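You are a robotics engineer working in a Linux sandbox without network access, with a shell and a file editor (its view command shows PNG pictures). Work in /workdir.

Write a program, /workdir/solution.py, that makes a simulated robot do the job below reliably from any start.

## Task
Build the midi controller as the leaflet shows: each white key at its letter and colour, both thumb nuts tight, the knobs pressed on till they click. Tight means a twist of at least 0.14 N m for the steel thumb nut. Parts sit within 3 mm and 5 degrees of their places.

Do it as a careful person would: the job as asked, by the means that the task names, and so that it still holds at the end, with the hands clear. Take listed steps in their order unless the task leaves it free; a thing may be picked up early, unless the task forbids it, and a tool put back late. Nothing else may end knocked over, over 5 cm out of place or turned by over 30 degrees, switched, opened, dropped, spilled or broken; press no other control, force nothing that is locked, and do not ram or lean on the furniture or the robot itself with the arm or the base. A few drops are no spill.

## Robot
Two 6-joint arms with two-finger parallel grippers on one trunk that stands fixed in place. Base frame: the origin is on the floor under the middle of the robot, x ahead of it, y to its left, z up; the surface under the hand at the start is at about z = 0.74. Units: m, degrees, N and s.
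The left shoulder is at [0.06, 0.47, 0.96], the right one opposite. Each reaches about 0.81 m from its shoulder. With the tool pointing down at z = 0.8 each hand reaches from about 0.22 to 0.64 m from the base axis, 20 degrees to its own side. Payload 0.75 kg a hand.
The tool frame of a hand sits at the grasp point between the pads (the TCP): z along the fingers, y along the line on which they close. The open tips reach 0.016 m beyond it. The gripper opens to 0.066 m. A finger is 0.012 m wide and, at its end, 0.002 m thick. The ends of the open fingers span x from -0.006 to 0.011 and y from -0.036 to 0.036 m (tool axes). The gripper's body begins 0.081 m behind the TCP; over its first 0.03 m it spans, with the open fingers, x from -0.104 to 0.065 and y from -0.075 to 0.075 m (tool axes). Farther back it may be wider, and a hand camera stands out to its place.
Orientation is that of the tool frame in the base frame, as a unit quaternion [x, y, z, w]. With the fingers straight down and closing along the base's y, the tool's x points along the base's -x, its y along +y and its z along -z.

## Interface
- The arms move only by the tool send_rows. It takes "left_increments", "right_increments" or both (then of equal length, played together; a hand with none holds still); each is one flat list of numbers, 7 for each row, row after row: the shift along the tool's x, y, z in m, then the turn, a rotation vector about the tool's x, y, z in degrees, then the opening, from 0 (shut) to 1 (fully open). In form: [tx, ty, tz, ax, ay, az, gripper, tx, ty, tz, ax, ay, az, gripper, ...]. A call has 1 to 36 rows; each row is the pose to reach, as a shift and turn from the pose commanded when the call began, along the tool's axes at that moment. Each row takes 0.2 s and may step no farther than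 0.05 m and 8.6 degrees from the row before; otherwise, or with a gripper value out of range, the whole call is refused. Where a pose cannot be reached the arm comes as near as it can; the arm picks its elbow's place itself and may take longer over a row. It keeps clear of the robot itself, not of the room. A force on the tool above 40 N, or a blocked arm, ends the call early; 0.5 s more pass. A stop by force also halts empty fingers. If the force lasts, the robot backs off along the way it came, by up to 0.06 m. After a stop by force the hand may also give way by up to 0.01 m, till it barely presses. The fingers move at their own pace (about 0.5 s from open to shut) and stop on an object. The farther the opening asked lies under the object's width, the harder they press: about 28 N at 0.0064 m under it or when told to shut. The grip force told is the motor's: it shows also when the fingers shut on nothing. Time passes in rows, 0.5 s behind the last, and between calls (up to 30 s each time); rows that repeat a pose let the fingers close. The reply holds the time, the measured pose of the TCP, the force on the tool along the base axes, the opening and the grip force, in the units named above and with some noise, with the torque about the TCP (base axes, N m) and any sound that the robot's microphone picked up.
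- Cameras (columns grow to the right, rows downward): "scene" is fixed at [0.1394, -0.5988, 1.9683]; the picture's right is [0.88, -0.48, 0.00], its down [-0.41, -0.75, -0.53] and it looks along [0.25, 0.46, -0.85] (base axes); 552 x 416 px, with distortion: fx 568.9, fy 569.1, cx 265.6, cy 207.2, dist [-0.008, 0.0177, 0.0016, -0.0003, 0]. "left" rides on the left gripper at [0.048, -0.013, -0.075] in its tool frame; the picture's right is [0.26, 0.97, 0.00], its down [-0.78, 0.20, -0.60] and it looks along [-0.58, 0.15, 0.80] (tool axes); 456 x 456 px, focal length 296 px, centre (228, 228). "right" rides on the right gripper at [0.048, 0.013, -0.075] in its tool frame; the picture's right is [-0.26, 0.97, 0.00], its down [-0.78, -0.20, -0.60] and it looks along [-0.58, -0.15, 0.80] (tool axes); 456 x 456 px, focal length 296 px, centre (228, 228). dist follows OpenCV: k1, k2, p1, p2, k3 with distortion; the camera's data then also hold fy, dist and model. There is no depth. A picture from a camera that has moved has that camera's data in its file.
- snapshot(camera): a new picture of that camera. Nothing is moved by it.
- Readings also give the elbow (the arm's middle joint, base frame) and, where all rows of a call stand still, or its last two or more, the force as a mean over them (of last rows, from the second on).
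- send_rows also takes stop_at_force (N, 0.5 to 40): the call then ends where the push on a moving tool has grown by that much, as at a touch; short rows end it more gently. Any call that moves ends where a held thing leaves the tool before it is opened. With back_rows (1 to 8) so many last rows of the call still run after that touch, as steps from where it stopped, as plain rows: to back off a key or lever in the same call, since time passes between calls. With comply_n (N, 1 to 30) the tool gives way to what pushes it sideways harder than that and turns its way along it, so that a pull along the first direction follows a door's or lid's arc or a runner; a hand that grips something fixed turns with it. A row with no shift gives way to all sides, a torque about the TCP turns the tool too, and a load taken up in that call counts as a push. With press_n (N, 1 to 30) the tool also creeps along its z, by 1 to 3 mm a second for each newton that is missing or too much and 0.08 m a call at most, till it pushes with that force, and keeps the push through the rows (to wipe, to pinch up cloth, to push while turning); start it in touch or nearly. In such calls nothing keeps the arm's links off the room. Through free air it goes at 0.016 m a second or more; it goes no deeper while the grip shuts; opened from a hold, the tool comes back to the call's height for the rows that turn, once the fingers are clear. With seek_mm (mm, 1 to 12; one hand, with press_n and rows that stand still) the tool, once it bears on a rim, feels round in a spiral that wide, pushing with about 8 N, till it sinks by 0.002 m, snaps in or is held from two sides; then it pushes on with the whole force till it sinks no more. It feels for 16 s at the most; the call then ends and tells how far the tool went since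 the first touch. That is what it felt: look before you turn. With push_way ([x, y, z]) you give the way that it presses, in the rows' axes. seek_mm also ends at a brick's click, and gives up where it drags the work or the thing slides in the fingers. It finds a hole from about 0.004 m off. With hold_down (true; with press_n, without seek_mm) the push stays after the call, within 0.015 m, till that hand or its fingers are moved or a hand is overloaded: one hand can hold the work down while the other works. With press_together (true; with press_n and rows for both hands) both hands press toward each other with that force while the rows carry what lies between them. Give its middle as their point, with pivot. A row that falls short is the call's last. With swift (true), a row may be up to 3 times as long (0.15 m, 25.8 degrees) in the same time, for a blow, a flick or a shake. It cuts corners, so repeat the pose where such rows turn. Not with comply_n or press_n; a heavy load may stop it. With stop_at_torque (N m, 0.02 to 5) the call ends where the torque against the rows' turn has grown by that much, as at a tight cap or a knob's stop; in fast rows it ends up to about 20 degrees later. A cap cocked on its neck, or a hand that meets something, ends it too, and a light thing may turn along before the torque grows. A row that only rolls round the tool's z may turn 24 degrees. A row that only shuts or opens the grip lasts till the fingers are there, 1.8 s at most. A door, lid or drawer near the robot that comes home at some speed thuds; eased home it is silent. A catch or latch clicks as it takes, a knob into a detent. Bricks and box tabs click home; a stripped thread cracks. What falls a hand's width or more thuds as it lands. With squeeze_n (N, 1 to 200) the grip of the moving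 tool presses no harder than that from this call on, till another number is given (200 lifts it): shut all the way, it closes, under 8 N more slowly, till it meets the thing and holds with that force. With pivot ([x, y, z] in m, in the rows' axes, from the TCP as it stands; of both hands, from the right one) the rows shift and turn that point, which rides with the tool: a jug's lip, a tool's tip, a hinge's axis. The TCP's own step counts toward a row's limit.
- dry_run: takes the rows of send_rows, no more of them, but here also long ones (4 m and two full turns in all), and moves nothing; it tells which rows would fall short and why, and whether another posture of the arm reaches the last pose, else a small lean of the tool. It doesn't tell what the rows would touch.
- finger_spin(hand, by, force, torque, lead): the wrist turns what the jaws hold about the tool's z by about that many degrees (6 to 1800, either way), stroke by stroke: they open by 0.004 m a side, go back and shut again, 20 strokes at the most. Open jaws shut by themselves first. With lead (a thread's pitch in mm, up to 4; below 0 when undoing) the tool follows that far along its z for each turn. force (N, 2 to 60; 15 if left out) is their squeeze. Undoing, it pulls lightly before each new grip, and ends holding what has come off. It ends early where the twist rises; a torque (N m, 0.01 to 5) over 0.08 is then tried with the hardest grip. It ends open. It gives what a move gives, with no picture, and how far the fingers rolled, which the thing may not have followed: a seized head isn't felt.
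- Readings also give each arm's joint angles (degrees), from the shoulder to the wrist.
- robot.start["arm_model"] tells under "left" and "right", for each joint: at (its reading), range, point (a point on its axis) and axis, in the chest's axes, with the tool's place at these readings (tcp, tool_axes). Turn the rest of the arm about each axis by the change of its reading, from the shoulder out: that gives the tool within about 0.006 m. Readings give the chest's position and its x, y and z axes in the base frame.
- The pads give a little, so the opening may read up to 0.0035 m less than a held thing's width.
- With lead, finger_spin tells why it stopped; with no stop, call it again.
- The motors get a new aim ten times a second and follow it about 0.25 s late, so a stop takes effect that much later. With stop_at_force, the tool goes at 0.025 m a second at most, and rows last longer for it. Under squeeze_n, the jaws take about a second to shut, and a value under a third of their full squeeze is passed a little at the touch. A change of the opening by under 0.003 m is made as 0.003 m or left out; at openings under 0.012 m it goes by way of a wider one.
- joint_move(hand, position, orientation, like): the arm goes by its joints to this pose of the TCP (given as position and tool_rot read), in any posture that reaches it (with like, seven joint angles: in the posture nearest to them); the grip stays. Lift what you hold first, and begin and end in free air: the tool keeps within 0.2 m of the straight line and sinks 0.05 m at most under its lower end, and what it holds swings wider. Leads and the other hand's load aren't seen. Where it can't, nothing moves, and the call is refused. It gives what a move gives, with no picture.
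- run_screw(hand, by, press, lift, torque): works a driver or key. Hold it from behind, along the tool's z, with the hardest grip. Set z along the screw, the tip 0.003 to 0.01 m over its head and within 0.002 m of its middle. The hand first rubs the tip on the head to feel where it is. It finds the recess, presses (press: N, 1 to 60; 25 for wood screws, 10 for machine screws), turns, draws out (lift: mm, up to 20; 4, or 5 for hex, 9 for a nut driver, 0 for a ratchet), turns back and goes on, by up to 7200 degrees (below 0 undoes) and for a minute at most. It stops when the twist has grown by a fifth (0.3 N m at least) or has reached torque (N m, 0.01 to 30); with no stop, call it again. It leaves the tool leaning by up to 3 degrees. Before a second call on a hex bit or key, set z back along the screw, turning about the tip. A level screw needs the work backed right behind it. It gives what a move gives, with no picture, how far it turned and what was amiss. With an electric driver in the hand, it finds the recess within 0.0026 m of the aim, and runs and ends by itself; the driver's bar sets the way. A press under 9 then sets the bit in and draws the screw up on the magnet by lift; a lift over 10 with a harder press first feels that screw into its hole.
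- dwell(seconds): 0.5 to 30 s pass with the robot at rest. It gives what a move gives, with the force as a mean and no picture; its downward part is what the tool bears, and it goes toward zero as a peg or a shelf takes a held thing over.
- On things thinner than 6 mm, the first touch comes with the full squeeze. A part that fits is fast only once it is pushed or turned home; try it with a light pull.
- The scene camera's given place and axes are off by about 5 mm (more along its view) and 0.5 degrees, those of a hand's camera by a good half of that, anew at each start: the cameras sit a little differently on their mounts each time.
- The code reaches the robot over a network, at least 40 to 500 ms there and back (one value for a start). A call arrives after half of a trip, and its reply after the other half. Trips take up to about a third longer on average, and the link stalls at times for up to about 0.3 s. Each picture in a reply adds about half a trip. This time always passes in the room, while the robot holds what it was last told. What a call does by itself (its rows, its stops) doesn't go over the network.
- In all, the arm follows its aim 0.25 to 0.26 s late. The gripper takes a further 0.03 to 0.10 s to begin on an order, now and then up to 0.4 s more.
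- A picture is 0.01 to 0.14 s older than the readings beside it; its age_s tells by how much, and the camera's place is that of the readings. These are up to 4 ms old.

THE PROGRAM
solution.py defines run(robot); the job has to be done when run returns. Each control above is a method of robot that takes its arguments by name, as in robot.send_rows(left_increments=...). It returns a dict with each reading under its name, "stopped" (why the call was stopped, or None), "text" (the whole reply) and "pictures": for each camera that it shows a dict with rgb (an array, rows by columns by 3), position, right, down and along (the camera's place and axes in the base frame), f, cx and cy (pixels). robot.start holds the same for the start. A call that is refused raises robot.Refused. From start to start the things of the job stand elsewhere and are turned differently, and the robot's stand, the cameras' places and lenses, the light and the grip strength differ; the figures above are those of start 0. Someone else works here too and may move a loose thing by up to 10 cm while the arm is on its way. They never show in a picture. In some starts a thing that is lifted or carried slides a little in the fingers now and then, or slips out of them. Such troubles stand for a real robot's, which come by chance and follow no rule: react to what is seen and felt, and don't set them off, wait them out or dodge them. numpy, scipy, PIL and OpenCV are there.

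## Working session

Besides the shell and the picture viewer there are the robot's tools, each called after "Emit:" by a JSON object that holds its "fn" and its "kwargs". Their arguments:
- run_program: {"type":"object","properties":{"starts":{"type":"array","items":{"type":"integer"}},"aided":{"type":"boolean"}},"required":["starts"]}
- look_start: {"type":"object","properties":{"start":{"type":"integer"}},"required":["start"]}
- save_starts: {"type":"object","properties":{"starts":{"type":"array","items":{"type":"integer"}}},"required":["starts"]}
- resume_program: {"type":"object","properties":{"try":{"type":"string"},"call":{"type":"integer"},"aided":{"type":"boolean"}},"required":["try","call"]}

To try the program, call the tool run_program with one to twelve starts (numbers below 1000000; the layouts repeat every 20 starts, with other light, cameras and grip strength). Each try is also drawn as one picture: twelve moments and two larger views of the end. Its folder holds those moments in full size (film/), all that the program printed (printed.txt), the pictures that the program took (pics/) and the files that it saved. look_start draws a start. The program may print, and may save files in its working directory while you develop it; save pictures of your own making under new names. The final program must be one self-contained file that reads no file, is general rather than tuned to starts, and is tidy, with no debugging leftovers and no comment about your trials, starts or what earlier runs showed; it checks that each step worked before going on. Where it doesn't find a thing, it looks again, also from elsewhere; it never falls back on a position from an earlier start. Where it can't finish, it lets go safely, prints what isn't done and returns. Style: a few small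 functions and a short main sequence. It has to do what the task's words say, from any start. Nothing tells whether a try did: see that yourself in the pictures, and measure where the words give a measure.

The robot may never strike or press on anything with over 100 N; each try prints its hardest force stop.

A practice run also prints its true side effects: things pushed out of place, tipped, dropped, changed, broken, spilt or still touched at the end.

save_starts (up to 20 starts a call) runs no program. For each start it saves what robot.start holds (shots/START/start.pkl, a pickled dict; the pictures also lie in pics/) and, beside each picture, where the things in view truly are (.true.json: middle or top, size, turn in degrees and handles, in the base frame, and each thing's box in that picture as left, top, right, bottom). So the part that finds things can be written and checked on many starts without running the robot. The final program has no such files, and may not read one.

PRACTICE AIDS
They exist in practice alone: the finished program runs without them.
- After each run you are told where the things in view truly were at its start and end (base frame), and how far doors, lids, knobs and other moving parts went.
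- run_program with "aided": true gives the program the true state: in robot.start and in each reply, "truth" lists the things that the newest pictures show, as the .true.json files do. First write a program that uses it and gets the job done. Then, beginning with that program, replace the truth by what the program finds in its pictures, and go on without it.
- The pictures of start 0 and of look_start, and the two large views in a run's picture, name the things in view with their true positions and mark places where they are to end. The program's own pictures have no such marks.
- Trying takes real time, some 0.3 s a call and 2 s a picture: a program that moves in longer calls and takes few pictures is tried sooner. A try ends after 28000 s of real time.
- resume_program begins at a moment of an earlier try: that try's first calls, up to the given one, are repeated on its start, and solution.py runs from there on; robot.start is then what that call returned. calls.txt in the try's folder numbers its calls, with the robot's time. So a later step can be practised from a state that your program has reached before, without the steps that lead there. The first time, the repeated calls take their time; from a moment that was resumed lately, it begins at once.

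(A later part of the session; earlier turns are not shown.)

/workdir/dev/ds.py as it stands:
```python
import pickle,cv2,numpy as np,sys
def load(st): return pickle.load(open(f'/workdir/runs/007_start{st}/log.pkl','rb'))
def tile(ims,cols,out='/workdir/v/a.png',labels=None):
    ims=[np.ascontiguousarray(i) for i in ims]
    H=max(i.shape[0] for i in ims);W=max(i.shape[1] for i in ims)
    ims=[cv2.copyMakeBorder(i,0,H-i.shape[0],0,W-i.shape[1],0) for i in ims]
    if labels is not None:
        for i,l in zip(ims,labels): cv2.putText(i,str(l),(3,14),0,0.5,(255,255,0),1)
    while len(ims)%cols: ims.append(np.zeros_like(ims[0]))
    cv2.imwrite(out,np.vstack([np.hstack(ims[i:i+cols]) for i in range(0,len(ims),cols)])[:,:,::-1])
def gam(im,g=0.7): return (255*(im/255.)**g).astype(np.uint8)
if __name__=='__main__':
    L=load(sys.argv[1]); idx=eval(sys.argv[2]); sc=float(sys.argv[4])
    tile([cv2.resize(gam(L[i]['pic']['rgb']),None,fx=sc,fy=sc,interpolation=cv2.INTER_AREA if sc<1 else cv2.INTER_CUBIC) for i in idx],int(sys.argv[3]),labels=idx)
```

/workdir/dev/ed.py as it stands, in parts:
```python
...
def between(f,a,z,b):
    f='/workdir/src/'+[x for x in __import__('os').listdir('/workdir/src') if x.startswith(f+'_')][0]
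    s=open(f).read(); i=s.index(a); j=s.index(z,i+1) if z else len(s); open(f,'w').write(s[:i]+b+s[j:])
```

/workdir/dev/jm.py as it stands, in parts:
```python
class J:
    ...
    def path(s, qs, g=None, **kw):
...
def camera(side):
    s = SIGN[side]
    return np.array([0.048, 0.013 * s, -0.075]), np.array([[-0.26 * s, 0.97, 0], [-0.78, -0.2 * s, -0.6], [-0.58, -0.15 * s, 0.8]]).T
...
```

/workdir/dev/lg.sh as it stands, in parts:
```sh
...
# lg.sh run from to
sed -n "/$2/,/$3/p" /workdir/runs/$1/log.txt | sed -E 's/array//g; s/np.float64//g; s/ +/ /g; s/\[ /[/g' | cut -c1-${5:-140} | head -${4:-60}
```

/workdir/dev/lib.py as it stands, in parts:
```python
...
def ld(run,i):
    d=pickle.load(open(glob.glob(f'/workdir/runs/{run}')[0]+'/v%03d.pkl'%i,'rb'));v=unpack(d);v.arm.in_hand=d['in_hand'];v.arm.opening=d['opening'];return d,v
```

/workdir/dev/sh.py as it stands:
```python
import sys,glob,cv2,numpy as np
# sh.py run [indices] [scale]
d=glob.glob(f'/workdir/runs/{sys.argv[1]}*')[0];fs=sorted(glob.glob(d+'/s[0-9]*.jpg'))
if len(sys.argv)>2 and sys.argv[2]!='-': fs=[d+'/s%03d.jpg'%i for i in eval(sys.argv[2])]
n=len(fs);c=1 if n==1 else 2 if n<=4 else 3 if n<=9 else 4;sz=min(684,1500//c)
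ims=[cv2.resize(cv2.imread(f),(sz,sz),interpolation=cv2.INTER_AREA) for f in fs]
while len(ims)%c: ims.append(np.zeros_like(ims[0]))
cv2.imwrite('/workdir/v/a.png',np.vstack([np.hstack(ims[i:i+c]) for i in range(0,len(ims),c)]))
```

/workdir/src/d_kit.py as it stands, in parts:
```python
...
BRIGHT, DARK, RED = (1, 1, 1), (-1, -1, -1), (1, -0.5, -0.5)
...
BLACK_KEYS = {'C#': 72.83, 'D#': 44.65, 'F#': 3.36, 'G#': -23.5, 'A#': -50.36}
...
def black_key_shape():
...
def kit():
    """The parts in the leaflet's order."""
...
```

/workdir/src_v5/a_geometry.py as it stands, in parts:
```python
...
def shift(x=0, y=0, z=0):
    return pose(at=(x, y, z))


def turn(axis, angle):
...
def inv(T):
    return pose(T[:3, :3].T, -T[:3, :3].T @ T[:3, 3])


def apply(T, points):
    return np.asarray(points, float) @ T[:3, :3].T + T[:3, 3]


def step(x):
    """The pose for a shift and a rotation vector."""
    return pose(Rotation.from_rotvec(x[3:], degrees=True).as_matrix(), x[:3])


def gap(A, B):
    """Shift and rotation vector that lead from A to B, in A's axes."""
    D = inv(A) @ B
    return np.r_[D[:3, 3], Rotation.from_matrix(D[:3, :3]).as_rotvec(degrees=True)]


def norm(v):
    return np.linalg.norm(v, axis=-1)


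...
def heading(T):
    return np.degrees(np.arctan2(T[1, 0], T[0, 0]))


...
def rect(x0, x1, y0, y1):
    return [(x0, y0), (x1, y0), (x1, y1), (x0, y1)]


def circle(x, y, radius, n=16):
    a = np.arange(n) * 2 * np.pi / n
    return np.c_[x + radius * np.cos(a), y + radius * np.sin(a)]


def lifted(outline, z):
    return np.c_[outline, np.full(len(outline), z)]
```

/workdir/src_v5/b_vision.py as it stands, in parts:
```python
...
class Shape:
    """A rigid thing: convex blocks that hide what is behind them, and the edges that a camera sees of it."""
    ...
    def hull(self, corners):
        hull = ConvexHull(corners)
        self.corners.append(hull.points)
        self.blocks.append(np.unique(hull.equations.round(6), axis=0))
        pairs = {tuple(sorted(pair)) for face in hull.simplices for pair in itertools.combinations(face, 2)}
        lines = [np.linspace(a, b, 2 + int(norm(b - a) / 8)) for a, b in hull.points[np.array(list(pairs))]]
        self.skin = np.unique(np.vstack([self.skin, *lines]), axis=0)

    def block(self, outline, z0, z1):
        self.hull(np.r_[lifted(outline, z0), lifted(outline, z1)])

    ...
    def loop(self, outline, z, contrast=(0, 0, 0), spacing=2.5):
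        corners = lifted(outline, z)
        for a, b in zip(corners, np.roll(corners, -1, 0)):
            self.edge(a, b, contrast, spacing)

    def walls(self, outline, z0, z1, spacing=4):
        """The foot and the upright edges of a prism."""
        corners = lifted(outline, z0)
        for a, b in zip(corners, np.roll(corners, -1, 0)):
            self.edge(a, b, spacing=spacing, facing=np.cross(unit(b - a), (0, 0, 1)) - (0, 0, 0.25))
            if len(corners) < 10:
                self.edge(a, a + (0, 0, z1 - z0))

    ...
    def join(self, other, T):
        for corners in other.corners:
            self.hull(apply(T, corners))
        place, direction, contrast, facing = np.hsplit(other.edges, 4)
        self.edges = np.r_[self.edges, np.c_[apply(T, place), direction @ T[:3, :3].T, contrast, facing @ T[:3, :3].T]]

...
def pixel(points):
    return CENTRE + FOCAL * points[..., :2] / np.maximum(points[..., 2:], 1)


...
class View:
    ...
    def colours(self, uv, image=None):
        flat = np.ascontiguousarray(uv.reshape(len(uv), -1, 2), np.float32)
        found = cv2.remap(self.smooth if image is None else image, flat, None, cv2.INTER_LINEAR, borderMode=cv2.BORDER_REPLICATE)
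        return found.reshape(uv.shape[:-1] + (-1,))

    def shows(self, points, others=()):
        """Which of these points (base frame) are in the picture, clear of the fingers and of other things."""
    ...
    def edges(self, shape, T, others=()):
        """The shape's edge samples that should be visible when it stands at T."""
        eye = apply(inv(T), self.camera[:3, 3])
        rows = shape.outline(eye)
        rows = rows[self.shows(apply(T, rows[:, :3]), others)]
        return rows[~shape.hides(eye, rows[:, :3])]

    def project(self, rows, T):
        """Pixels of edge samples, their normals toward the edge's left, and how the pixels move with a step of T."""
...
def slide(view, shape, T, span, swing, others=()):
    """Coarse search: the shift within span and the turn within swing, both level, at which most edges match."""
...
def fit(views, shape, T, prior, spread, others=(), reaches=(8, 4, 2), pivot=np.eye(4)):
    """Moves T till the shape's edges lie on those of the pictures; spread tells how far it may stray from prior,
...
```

View /workdir/runs/027_start28/film.png

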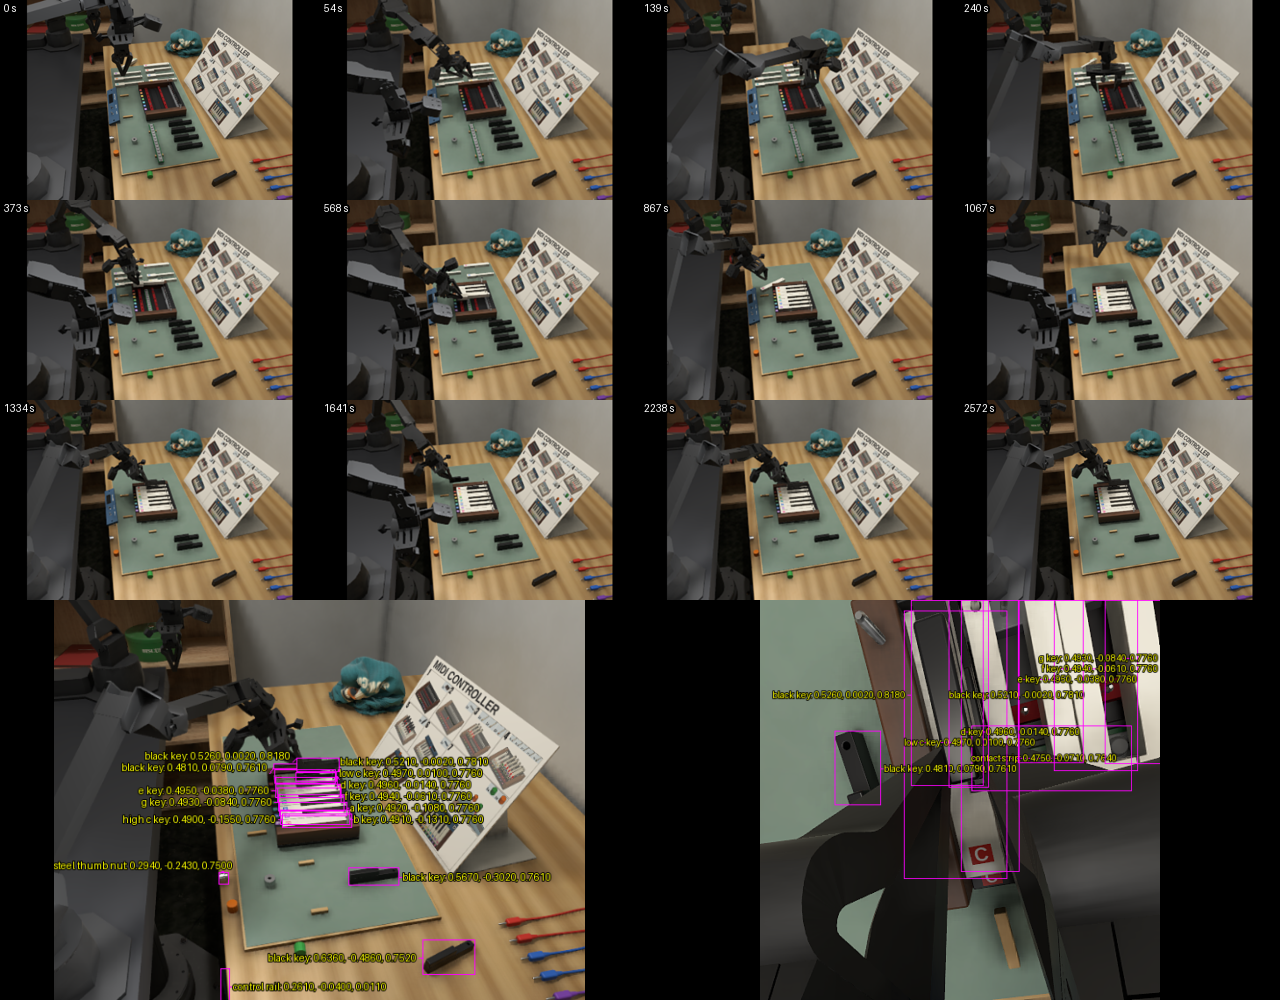

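```bash
cd /workdir; for r in 027_start27 025_start3 024_start2 024_start5 024_start7 027_start28; do echo == $r; awk '/^MOVE/{p=($2 ~ /#/)} p && (/^MOVE/ || /  end /|| /  miss /|| /seated/ || /  sink/)' runs/$r/log.txt | sed -E 's/array//g; s/np.float64//g; s/ +/ /g; s/\[ /[/g' | cut -c1-90 | grep -v sink | head -34; done
```

```text
== 027_start27
MOVE C# key right [-36. 0. 17.5] 36 1 seat t 820.2
 miss [-2.57 -1.69 15.29 -2.57 -2.06 14.92]
 miss [-0.68 0.96 3.33 -0.65 0.39 1.44]
 end [2.48 -0.47 11.53 2.96 -0.54 3.63] drop 0.0
 miss [0.04 -3.19 22.34 0.07 -3.11 20.64]
 miss [-0.29 0.04 0.76 -0.29 -0.18 0.27]
 end [-1.41 0.75 5.42 -1.4 0.37 4.53] drop -2.2737367544323206e-13
 miss [-0.12 0.27 21.98 -0.12 0.13 22. ]
 miss [0.43 0.24 1.45 0.43 0.19 1.11]
 end [0.47 1.09 4.98 0.47 1.32 4.57] drop 2.2737367544323206e-13
 miss [-2.77 -0.62 18.6 -2.77 -1.02 18.45]
 miss [0.84 0.15 0.5 0.84 -0. 0.49]
 end [-1.66 1.06 4.66 -1.66 1.16 5.05] drop 0.0
MOVE C# key left [-20. 0. 17.5] 30 1 seat t 789.7
 miss [-3.7 4.25 14.39 -3.69 4.23 15.16]
 miss [-0.16 1.47 -0.41 -0.16 1.05 -0.27]
 end [0.14 1.79 -0.52 0.14 0.9 -0.32] drop 0.0
 seated True 0.59 83 [0.11 0.59 -0.4 0.11 0.43 -0.61]
MOVE D# key right [-20. 0. 17.5] 30 1 seat t 921.1
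 miss [-4.68 -2. 17.15 -4.62 -2.17 20.06]
 miss [1.33 -0.26 1.01 1.33 -0.4 0.59]
 end [-0.47 0.22 2.34 -0.46 0.45 2.22] drop 0.0
 seated True 0.62 76 [0.15 -0.07 0.64 0.15 -0.2 0.83]
MOVE F# key right [-20. 0. 17.5] 18 1 seat t 1014.5
 miss [-4.12 2.9 20.06 -4.11 1.75 18.92]
 miss [0.14 -0.29 0.03 0.14 -0.36 0.36]
 end [-0.26 -1.78 -0.41 -0.23 -0.76 1.16] drop 0.0
 seated True 0.72 72 [0.05 0.04 -1.03 0.06 0.15 -0.04]
MOVE G# key right [-20. 0. 17.5] 12 1 seat t 1040.5
 miss [-3.45 -0.3 15.94 -3.46 -0.92 15.6 ]
 miss [0.01 -0.57 0.75 0.01 -0.43 0.57]
 end [-0.12 0.22 1.48 -0.11 0.34 0.86] drop 0.0
 seated True 0.74 60 [0.33 0.45 -1.89 0.33 0.04 -1.27]
MOVE A# key right [-3. 0. 17.5] 0 1 seat t 1064.1
== 025_start3
== 024_start2
MOVE C# key right (-20, 0, 17.5) 18 1 None t 905.7
 miss [-3.69 -3.75 18.88 -3.68 -3.96 18.15]
 miss [0.51 -0.79 2.33 0.54 -0.6 0. ]
 end [-0.32 -1.12 -0.18 -0.32 -0.71 0.37] drop 1.999976629692128
 seated True 0.62 63 [0.2 0.08 -2.31 0.21 0.2 -1.16]
== 024_start5
MOVE C# key right (-3, 0, 17.5) -6 1 (([364., 4., 749.]), -90) t 580.7
MOVE C# key left (-3, 0, 17.5) 6 1 None t 575.0
 miss [2.39 0.3 22.24 2.41 0.23 20.72]
 miss [0.8 0.72 1.04 0.8 0.46 0.04]
 end [-0.01 0.31 0.77 -0.01 0.14 0.98] drop 1.9999805629355478
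 seated True 0.71 89 [0.04 -0.24 -1.31 0.05 0.04 -0.21]
MOVE D# key right (-3, 0, 17.5) -6 1 (([364., 4., 749.]), -90) t 676.5
MOVE D# key left (-3, 0, 17.5) 12 1 None t 670.7
 miss [-2.13 0.94 19.42 -2.15 0.42 19.61]
 miss [0.12 -0.71 -0.21 0.15 0.18 0.25]
 end [0.5 0.22 -0.28 0.51 0.13 0.78] drop 0.0
 seated True 0.78 91 [0.22 0.05 0.81 0.22 0.15 0.49]
MOVE F# key right (-36, 0, 17.5) 36 1 None t 711.9
 miss [-0.43 -3.74 24.63 0.05 -3.74 16.58]
 miss [8.1 -1.79 0.29 8.12 -1.34 -0.59]
 end [3.79 3.17 18.07 3.85 3.26 15.35] drop 0.0
 miss [-1.61 -0.41 20.5 -1.6 -0.31 19.7 ]
 miss [1.11 -1.15 0.93 1.11 -1.03 0.42]
 end [5.26 1.68 17.93 5.28 2.25 17.56] drop 0.0
 miss [-1.61 -4.78 15.91 -1.61 -4.65 16.03]
 miss [3.36 0.12 -1.62 3.38 -0.45 -3.7 ]
 end [6.3 1.26 26.62 6.96 1.49 17.27] drop 0.0
MOVE F# key left (-3, 0, 17.5) 12 1 None t 759.3
MOVE F# key left (-3, 0, 17.5) 12 1 None t 888.5
 miss [0.77 1.46 18.65 0.77 1.59 18.65]
 miss [0.49 1.1 -0.61 0.49 0.91 -0.62]
 end [-0.29 -0.79 -0.14 -0.29 -0.88 -0.25] drop 0.0
 seated True 0.7 96 [-0.08 -0.18 -2.41 -0.08 0.12 -2.12]
== 024_start7
== 027_start28
MOVE C# key right [-36. 0. 17.5] 36 1 seat t 896.2
 miss [-2.67 1.65 20.82 -2.69 1.38 19.95]
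 miss [0.83 -0.44 -1.19 0.85 -0.21 -0.97]
 end [4.3 -0.04 6.17 4.33 0.39 6.89] drop 0.9999726830459394
 miss [-0.62 -3.54 16.3 -0.61 -3.47 16.27]
 miss [0.1 -0.42 0.04 0.07 -0.76 -0.12]
 end [3.02 3.16 18.48 2.99 2.75 17.79] drop 2.999975775579969
 miss [0.6 -0.66 18.75 0.6 -0.6 19.21]
 miss [0.55 -0.69 0.3 0.55 -0.71 -0.27]
 end [-0.79 -0.63 3.7 -0.73 0.06 3.66] drop 1.9999928550777213
 seated False 0.56 89 [-0.12 -0.03 3.94 -0.05 0.04 0.93]
 seated False 0.46 60 [-0.19 0.41 0.98 -0.18 0.65 2.21]
MOVE C# key left [-36. 0. 17.5] 30 1 seat t 855.5
MOVE C# key right [-36. 0. 17.5] 36 1 seat t 1114.8
 miss [-4.63 -2.46 11.46 -4.65 -2.72 12.25]
 miss [0.57 0.09 2.4 0.56 -0.04 2. ]
 end [5.82 6.48 26.52 5.84 6.13 23.89] drop 0.0
 miss [-2.42 1.73 20.24 -2.41 1.79 20.15]
 miss [0.4 0.37 3.28 0.41 0.43 2.47]
 end [6.09 7.52 25.01 6.1 7.54 23.76] drop 0.0
 miss [0.05 -1.46 17. 0.08 -1.12 17.3 ]
 miss [0. 0.29 3.79 0.02 0.2 1.95]
 end [6.07 6.77 24.62 6.04 6.35 23.65] drop -1.1368683772161603e-13
 miss [-1.62 -0.38 20.5 -1.65 -0.77 20.59]
 miss [-0.45 0.11 1.86 -0.45 0.02 1.9 ]
 end [5.5 6.74 24.49 5.48 6.23 22.78] drop 0.9999995018489471
MOVE C# key left [-36. 0. 17.5] 30 1 seat t 1080.8
 miss [-2.78 1.7 16.75 -2.8 1.2 18.37]
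 miss [-0.2 0.84 4.78 -0.2 0.69 3.75]
 end [9.12 -10.12 25.82 9.23 -9.53 23.03] drop 1.9999964584485497
 miss [-1.16 2.16 18.29 -1.2 1.3 20.11]
 miss [-0.51 -0.49 2.91 -0.49 -0.19 2.66]
 end [6.23 -7.33 25.47 6.28 -7.2 23.19] drop 0.9999987803366821
 miss [0.12 -0.23 19.82 0.13 -0.15 20.38]
```

```bash
cd /workdir; python3 dev/sh.py 027_start28 "[53,54,55,57,58,59,60,61,62]"
```

```text
(no output)
```

View /workdir/v/a.png

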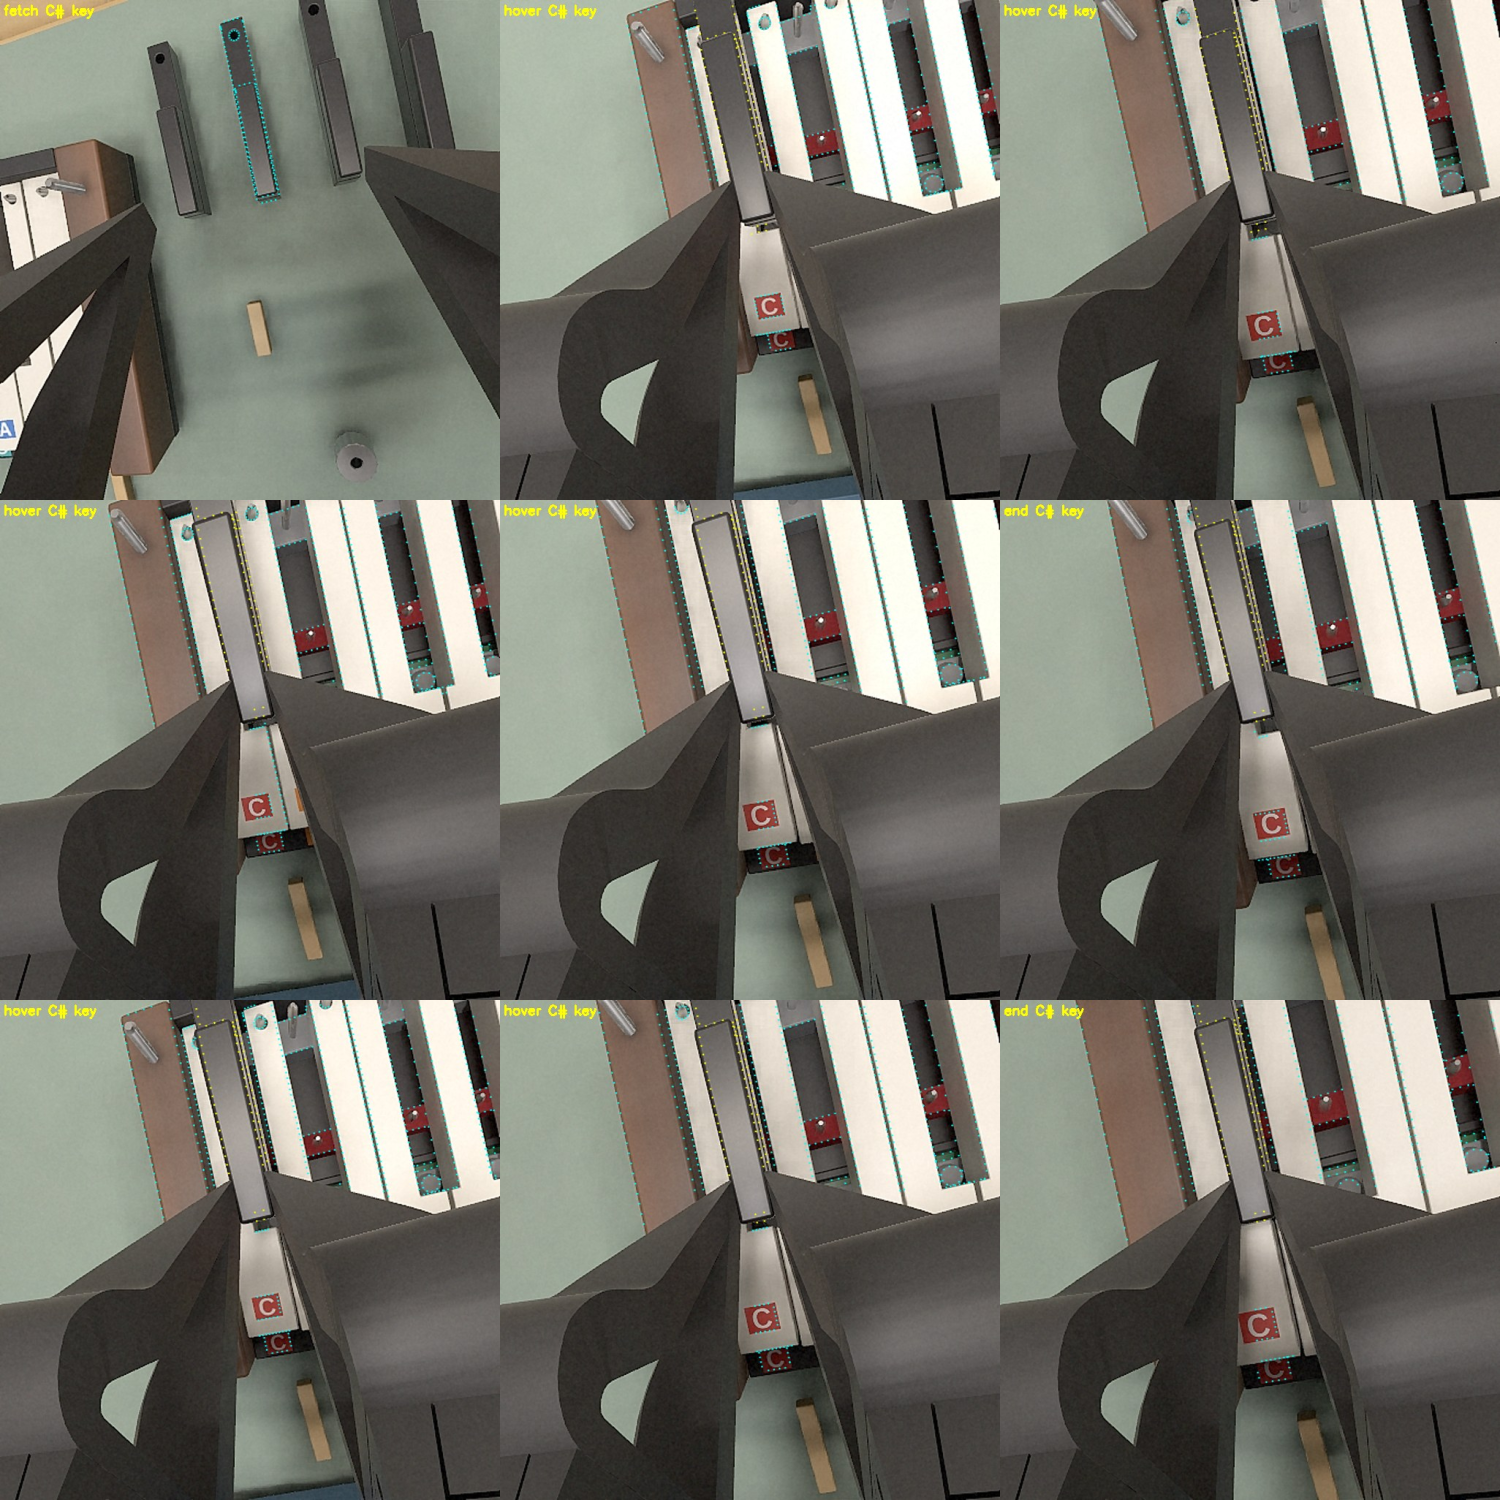

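```bash
cd /workdir/dev; cat > /tmp/z.py <<'P'
from lib import *
S=black_key_shape()
ims=[]
for run,tags in (('027_start28',['fetch C#']),('027_start27',['fetch D#','hover F#','in F#','in G#','hover A#']),('027_start24',['fetch C#']),('024_start5',['hover D#','in D#'])):
    for tag in tags:
        for i in range(50,110):
            try: d,v=ld(run,i)
            except Exception as e: continue
            if d['tag'].startswith(tag):
                T=d['items'][-1];uv=pixel(apply(inv(v.camera)@T,np.vstack(S.corners)));c=(uv.min(0)+uv.max(0))/2;c=np.clip(c,75,380)
                r=max(60,min(110,np.ptp(uv,axis=0).max()/2+8));s=500/(2*r);M=np.array([[s,0,250-s*c[0]],[0,s,250-s*c[1]]])
                im=cv2.warpAffine((255*(v.rgb/255)**0.55).astype(np.uint8),M,(500,500),flags=cv2.INTER_CUBIC)
                rows=v.edges(S,T)
                for p in v.project(rows,T)[0][::2]*s+M[:,2]: cv2.circle(im,tuple((p*16).round().astype(int)),12,(0,255,255),-1,cv2.LINE_AA,4)
                cv2.putText(im,run[-7:]+d['tag'],(5,20),0,0.6,(255,255,0),2);ims.append(im);break
while len(ims)%3: ims.append(ims[0]*0)
cv2.imwrite('/workdir/v/a.png',np.vstack([np.hstack(ims[i:i+3]) for i in range(0,len(ims),3)])[...,::-1])
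P
PYTHONPATH=. python3 /tmp/z.py
```

```text
Traceback (most recent call last):
  File "/tmp/z.py", line 1, in <module>
    from lib import *
  File "/workdir/dev/lib.py", line 3, in <module>
    if os.path.basename(_f)<os.environ.get('UPTO','z'): exec(compile(open(_f).read(),_f,'exec'))
                                                        ~~~~^^^^^^^^^^^^^^^^^^^^^^^^^^^^^^^^^^^^
  File "/workdir/src/a_geometry.py", line 5, in <module>
    import cv2
ModuleNotFoundError: No module named 'cv2'
```

View /workdir/v/a.png

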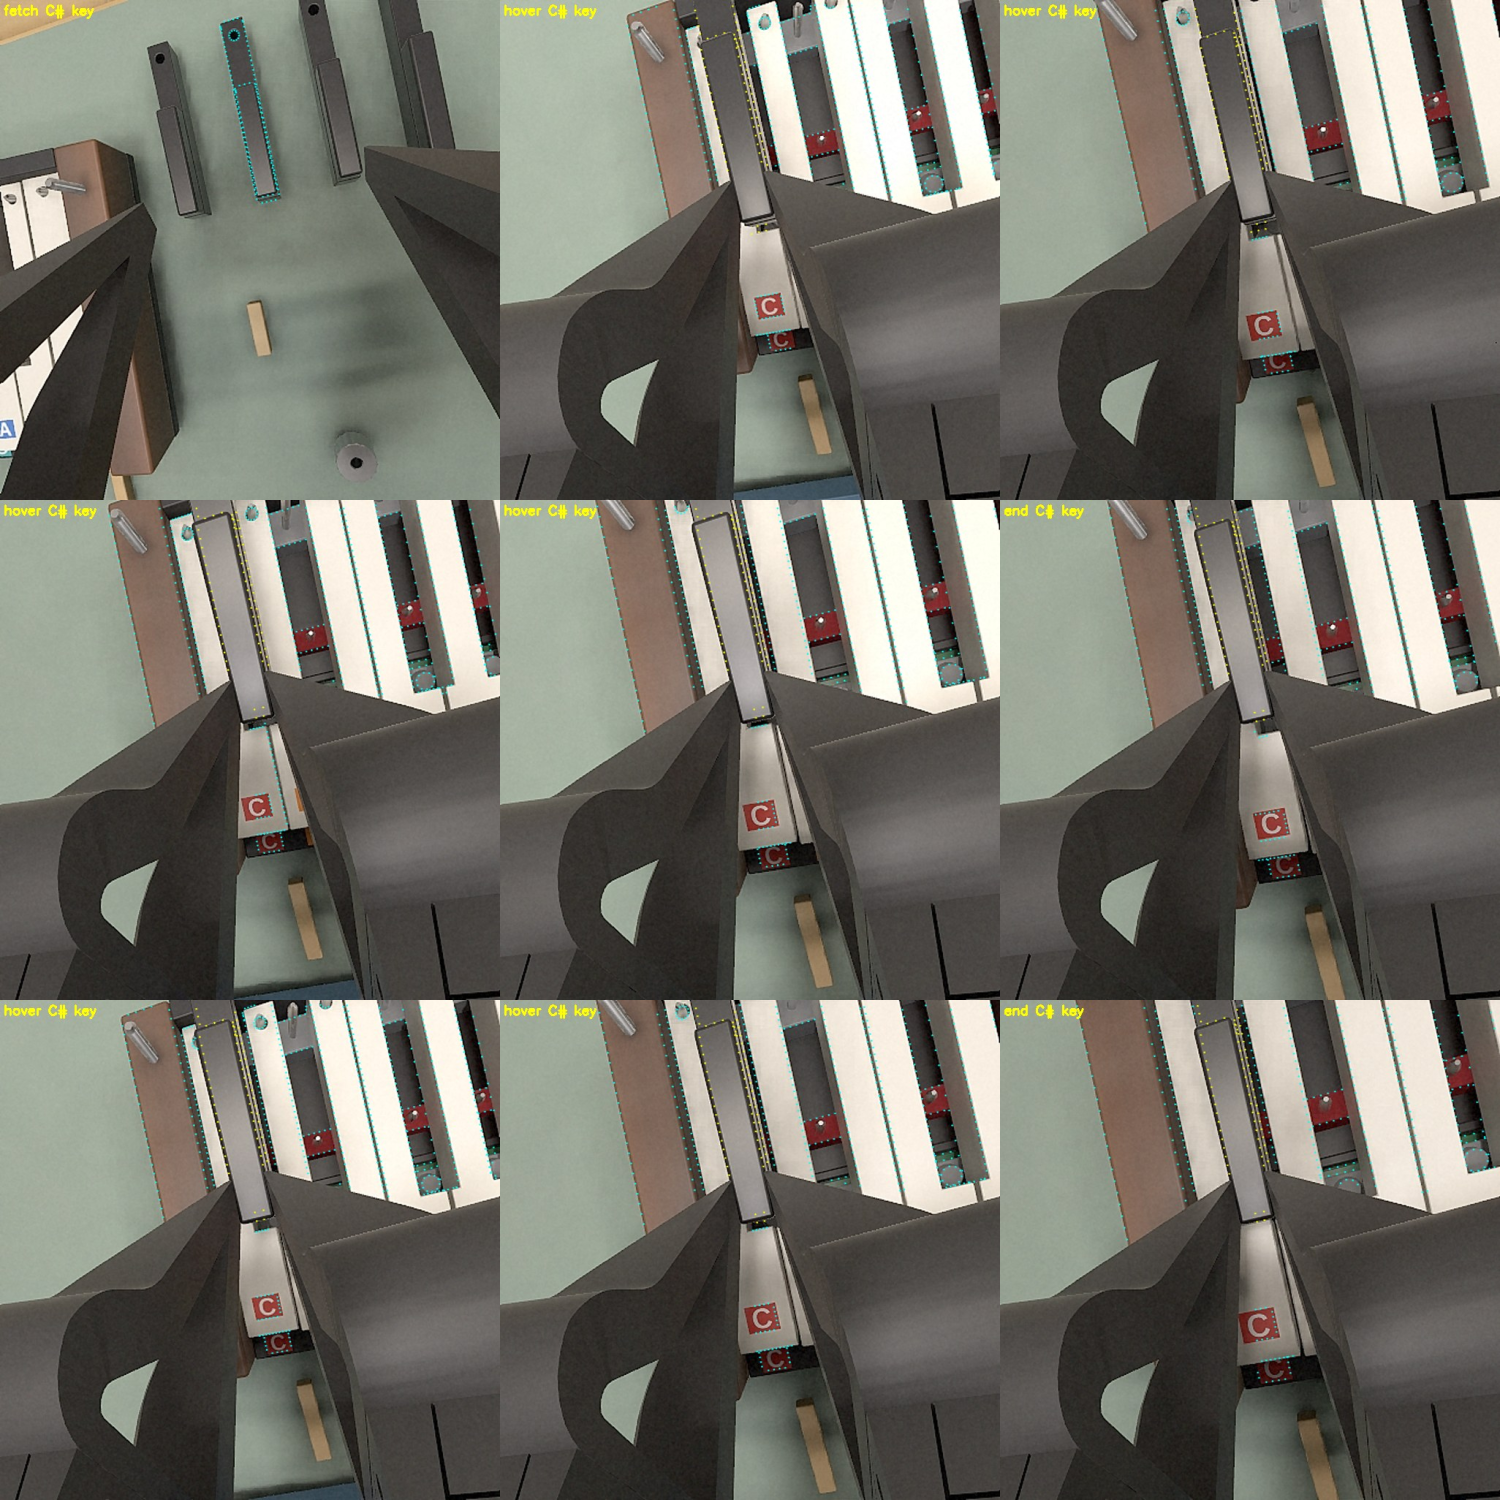

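```bash
cd /workdir/dev; echo $PYTHONPATH; cat > py <<'E'
#!/bin/bash
cd /workdir/dev; OMP_NUM_THREADS=1 PYTHONPATH=.:$PYTHONPATH exec python3 "$@"
E
chmod +x py; ./py /tmp/z.py
```

```text
(no output)
```

View /workdir/v/a.png

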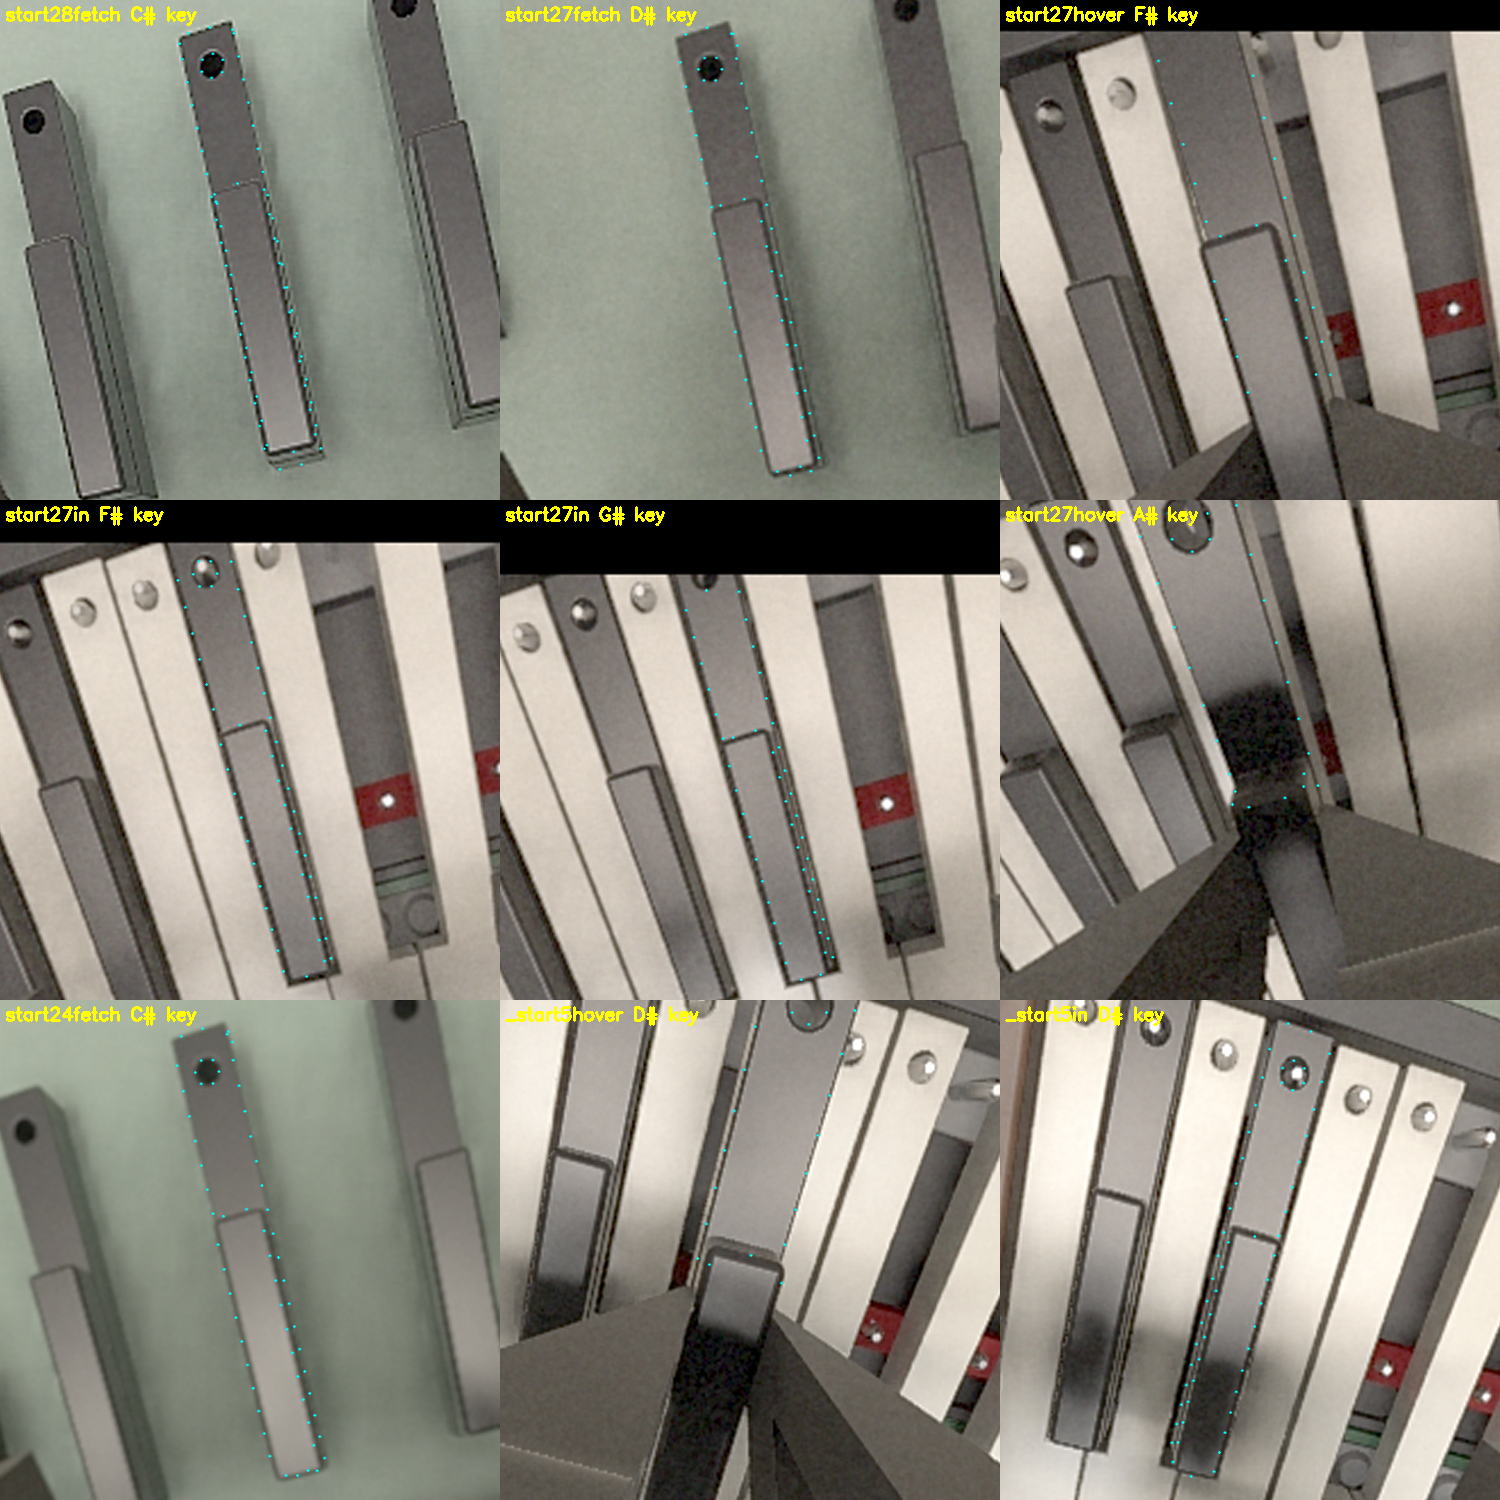

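```bash
cd /workdir/dev; cat > /tmp/z.py <<'P'
from lib import *
P=kit();part={p.name:p for p in P}
# measure top-face edges of seated black keys against the case fit, in later pictures of start 27 / 024_5
rows=[]
def peak(v,T,pts,d,sgn):
    s=np.arange(-2.5,2.51,0.1);L=apply(T,(pts[:,None]+s[:,None]*d).reshape(-1,3));ok=v.shows(L).reshape(len(pts),-1).all(1)
    if ok.sum()<3: return np.nan
    c=v.colours(pixel(apply(inv(v.camera),L)).reshape(len(pts),-1,2)).mean(2)[ok].mean(0);g=-np.gradient(c)*sgn
    return s[g.argmax()]
for run in ('027_start27','024_start5'):
  for i in range(50,110):
    try: d,v=ld(run,i)
    except: continue
    if '#' in d['tag'] and d['tag'].startswith(('in','hover')):
        C=d['items'][0];k=list(BLACK_KEYS).index(d['tag'].split()[1])
        for name in list(BLACK_KEYS)[:k+d['tag'].startswith('in')]:
            T=C@part[name+' key'].seat;eye=apply(inv(T),v.camera[:3,3])
            xs=np.arange(-35,5,2.);ys=np.arange(-2.5,2.6,1)
            r=[peak(v,T,lifted(np.c_[xs,xs*0+4.1*s],25),np.array([0,s,0]),1)+4.1 for s in(1,-1)]+[peak(v,T,lifted(np.c_[ys*0+x,ys],25),np.array([s,0,0]),1)*s+x for x,s in((8,1),(-44.5,-1))]
            rows.append(np.r_[r,eye]);print(run[-7:],i,d['tag'][:5],name,np.array(r),'w',round(r[0]+r[1],2),eye.round())
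P
./py /tmp/z.py
```

```text
start27 78 in C# C# [  4.4   4.2   7.4 -45.2] w 8.6 [-44.   9. 179.]
start27 80 hover C# [4.  4.4 7.4 nan] w 8.4 [-28. -46. 164.]
start27 81 hover C# [4.  4.5 7.5 nan] w 8.5 [-28. -45. 143.]
start27 83 in D# C# [  3.8   4.5   7.4 -45.1] w 8.3 [-47. -43. 185.]
start27 83 in D# D# [  4.5   4.1   8.1 -44.5] w 8.6 [-47. -15. 185.]
start27 85 hover C# [6.2 5.2 7.2 nan] w 11.4 [ -9. -86. 160.]
start27 85 hover D# [3.7 4.8 7.9 nan] w 8.5 [ -9. -58. 160.]
start27 86 hover C# [6.  5.  7.3 nan] w 11.0 [ -3. -85. 141.]
start27 86 hover D# [3.9 4.7 8.  nan] w 8.6 [ -3. -57. 141.]
start27 88 in F# C# [6.3 5.  7.4 nan] w 11.3 [-12. -85. 185.]
start27 88 in F# D# [  3.8   4.7   8.1 -44.2] w 8.5 [-12. -57. 185.]
start27 88 in F# F# [  3.8   4.7   7.9 -44.7] w 8.5 [-12. -16. 185.]
start27 90 hover C# [  6.1   5.1   nan -44.5] w 11.2 [   3. -113.  154.]
start27 90 hover D# [6.2 4.8 7.8 nan] w 11.0 [  3. -85. 154.]
start27 90 hover F# [3.6 4.9 7.6 nan] w 8.5 [  3. -43. 154.]
start27 91 hover C# [6.2 5.1 nan nan] w 11.3 [   6. -113.  139.]
start27 91 hover D# [6.3 4.7 7.7 nan] w 11.0 [  6. -85. 139.]
start27 91 hover F# [3.7 4.9 7.6 nan] w 8.6 [  6. -43. 139.]
start27 93 in G# C# [6.4 5.  7.6 nan] w 11.4 [  -0. -113.  185.]
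start27 93 in G# D# [6.6 4.9 8.3 nan] w 11.5 [ -0. -85. 185.]
start27 93 in G# F# [  3.5   4.9   8.2 -44.3] w 8.4 [ -0. -43. 185.]
start27 93 in G# G# [  4.6   4.    8.2 -44.2] w 8.6 [ -0. -17. 185.]
start27 95 hover C# [6.6 5.  nan nan] w 11.6 [  42. -140.  150.]
start27 95 hover D# [6.6 4.8 8.7 nan] w 11.4 [  42. -112.  150.]
start27 95 hover F# [5.9 5.1 8.5 nan] w 11.0 [ 42. -71. 150.]
start27 95 hover G# [4.2 4.3 8.4 nan] w 8.5 [ 42. -44. 150.]
start27 96 hover C# [nan nan nan nan] w nan [  45. -141.  127.]
start27 96 hover D# [6.6 4.9 nan nan] w 11.5 [  45. -113.  127.]
start27 96 hover F# [5.6 5.2 8.5 nan] w 10.8 [ 45. -71. 127.]
start27 96 hover G# [4.1 4.4 8.4 nan] w 8.5 [ 45. -44. 127.]
start27 98 in A# C# [6.6 5.1 nan nan] w 11.7 [  41. -142.  176.]
start27 98 in A# D# [6.6 4.9 8.4 nan] w 11.5 [  41. -113.  176.]
start27 98 in A# F# [  3.    5.2   8.3 -43.1] w 8.2 [ 41. -72. 176.]
start27 98 in A# G# [  4.2   4.2   8.3 -46.6] w 8.4 [ 41. -45. 176.]
start27 98 in A# A# [  3.5   5.1   7.5 -43.9] w 8.6 [ 41. -18. 176.]
_start5 52 in C# C# [  6.2   5.3   8.4 -43. ] w 11.5 [ 35.  15. 175.]
_start5 56 hover C# [4.4 4.1 7.9 nan] w 8.5 [ 21. -15. 154.]
_start5 57 hover C# [4.4 4.1 8.  nan] w 8.5 [ 23. -15. 135.]
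_start5 59 in D# C# [  4.1   4.4   8.2 -44.1] w 8.5 [ 16. -15. 181.]
_start5 59 in D# D# [  3.7   4.7   8.4 -44. ] w 8.4 [ 16.  13. 181.]
_start5 61 hover C# [6.3 5.  9.8 nan] w 11.3 [-53. -83. 155.]
_start5 61 hover D# [2.9 5.4 9.6 nan] w 8.3 [-53. -55. 155.]
_start5 62 hover C# [  6.3   4.9   7.6 -46.3] w 11.2 [-39. -81. 141.]
_start5 62 hover D# [3.1 5.4 9.7 nan] w 8.5 [-39. -53. 141.]
_start5 64 hover C# [  6.4   5.    9.8 -44.3] w 11.4 [-46. -82. 161.]
_start5 64 hover D# [2.9 5.4 9.7 nan] w 8.3 [-46. -54. 161.]
_start5 65 hover C# [  6.1   5.   10.4 -44.3] w 11.1 [-41. -82. 141.]
_start5 65 hover D# [3.1 5.4 9.5 nan] w 8.5 [-41. -54. 141.]
_start5 67 hover C# [  6.2   5.1  10.5 -46.4] w 11.3 [-46. -86. 154.]
_start5 67 hover D# [  2.8   5.6   9.7 -44.1] w 8.4 [-46. -58. 154.]
_start5 68 hover C# [  6.1   5.   10.2 -46.4] w 11.1 [-44. -83. 138.]
_start5 68 hover D# [  3.    5.5   9.6 -44.1] w 8.5 [-44. -55. 138.]
_start5 73 hover C# [4.1 4.7 7.8 nan] w 8.8 [ 26. -55. 154.]
_start5 73 hover D# [3.5 5.  8.1 nan] w 8.5 [ 26. -27. 154.]
_start5 74 hover C# [4.  4.7 8.  nan] w 8.7 [ 25. -54. 135.]
_start5 74 hover D# [3.6 4.9 8.2 nan] w 8.5 [ 25. -26. 135.]
_start5 76 in F# C# [3.9 4.8 7.9 nan] w 8.7 [ 18. -56. 178.]
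_start5 76 in F# D# [  3.7   4.9   8.1 -43.7] w 8.6 [ 18. -28. 178.]
_start5 76 in F# F# [  4.4   4.1   7.7 -42.9] w 8.5 [ 18.  14. 178.]
```

```bash
cd /workdir; cp -r src src_v6; cd dev; cat > /tmp/e.py <<'P'
from ed import *
between('d','def black_key_shape','def strip_shape','''def black_key_shape():
    s = Shape()
    s.block(rect(-46.8, 46.8, -5.8, 5.8), 0, 14.8)
    s.hull(np.r_[lifted(rect(-45.3, 8.8, -4.9, 4.9), 10), lifted(rect(-45.3, 8.8, -4.9, 4.9), 24), lifted(rect(-44.3, 8, -4.25, 4.25), 24.7)])
    s.loop(rect(-46.8, 46.8, -5.8, 5.8), 14.8, spacing=3)
    s.loop(rect(-44.3, 8, -4.25, 4.25), 24.7, BRIGHT, 2)
    s.loop(rect(-45.4, 9, -5.1, 5.1), 24, DARK, 3)
    s.walls(rect(-46.8, 46.8, -5.8, 5.8), 0, 14.8)
    s.loop(circle(38.9, 0, 2.58, 12), 14.8, DARK)
    return s


''')
P
cat ed.py; ./py /tmp/e.py; cat > k1.py <<'P'
from lib import *
exec(open('/workdir/src_v6/d_kit.py').read().split('def black_key_shape')[1].split('def strip_shape')[0].join(['def old_shape','']))
NEW,OLD=black_key_shape(),old_shape();P=kit();part={p.name:p for p in P}
R={'old':[],'new':[]}
for d0 in sorted(glob.glob('/workdir/runs/02[47]*')):
  run=os.path.basename(d0)
  for i in range(45,130):
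    try: d,v=ld(run,i)
    except: continue
    if '#' in d['tag'] and d['tag'].startswith(('fetch','down')) and d.get('truth'):
        T=d['items'][-1];c=apply(T,(0,0,12.4));t=min((t for t in d['truth'] if t['name']=='black key'),key=lambda t:norm(np.array(t['centre'])*1000-c))
        if t['tilt']>1 or norm(np.array(t['centre'])*1000-c)>25: continue
        T0=shift(*T[:2,3],t['foot_top_z'][0]*1000)@turn('z',heading(T))
        for n,S in (('old',OLD),('new',NEW)):
            for k in range(4):
                st=T0@step(np.random.default_rng(k).normal(size=6)*(1.5,1.5,1,0,0,1))
                f=max((fit([v],S,U,st,(6,6,2,3,2,6),(),(8,4,3,2)) for U in (st,slide(v,S,st,8,6))),key=lambda f:f.share)
                R[n].append(np.r_[gap(T0,f.T),f.share])
for n in R:
    A=np.array(R[n]).reshape(-1,4,7);print(n,len(A),'mean',A.mean((0,1)),'sd',A.reshape(-1,7).std(0),'within',A.std(1).mean(0))
P
./py k1.py
```

```text
def sub(f,a,b):
    f='/workdir/src/'+[x for x in __import__('os').listdir('/workdir/src') if x.startswith(f+'_')][0] if len(f)==1 else f
    s=open(f).read(); assert s.count(a)==1,(f,s.count(a),a); open(f,'w').write(s.replace(a,b))
def between(f,a,z,b):
    f='/workdir/src/'+[x for x in __import__('os').listdir('/workdir/src') if x.startswith(f+'_')][0]
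    s=open(f).read(); i=s.index(a); j=s.index(z,i+1) if z else len(s); open(f,'w').write(s[:i]+b+s[j:])
old 66 mean [ 0.34  0.1   0.18 -0.64  0.1  -0.06  0.83] sd [0.59 0.58 0.56 1.64 0.35 0.4  0.07] within [0.16 0.25 0.42 0.99 0.15 0.22 0.02]
new 66 mean [ 0.19  0.13  0.49  0.06 -0.26  0.05  0.78] sd [0.56 0.6  0.37 1.36 0.24 0.39 0.09] within [0.07 0.23 0.24 0.52 0.09 0.07 0.01]
```

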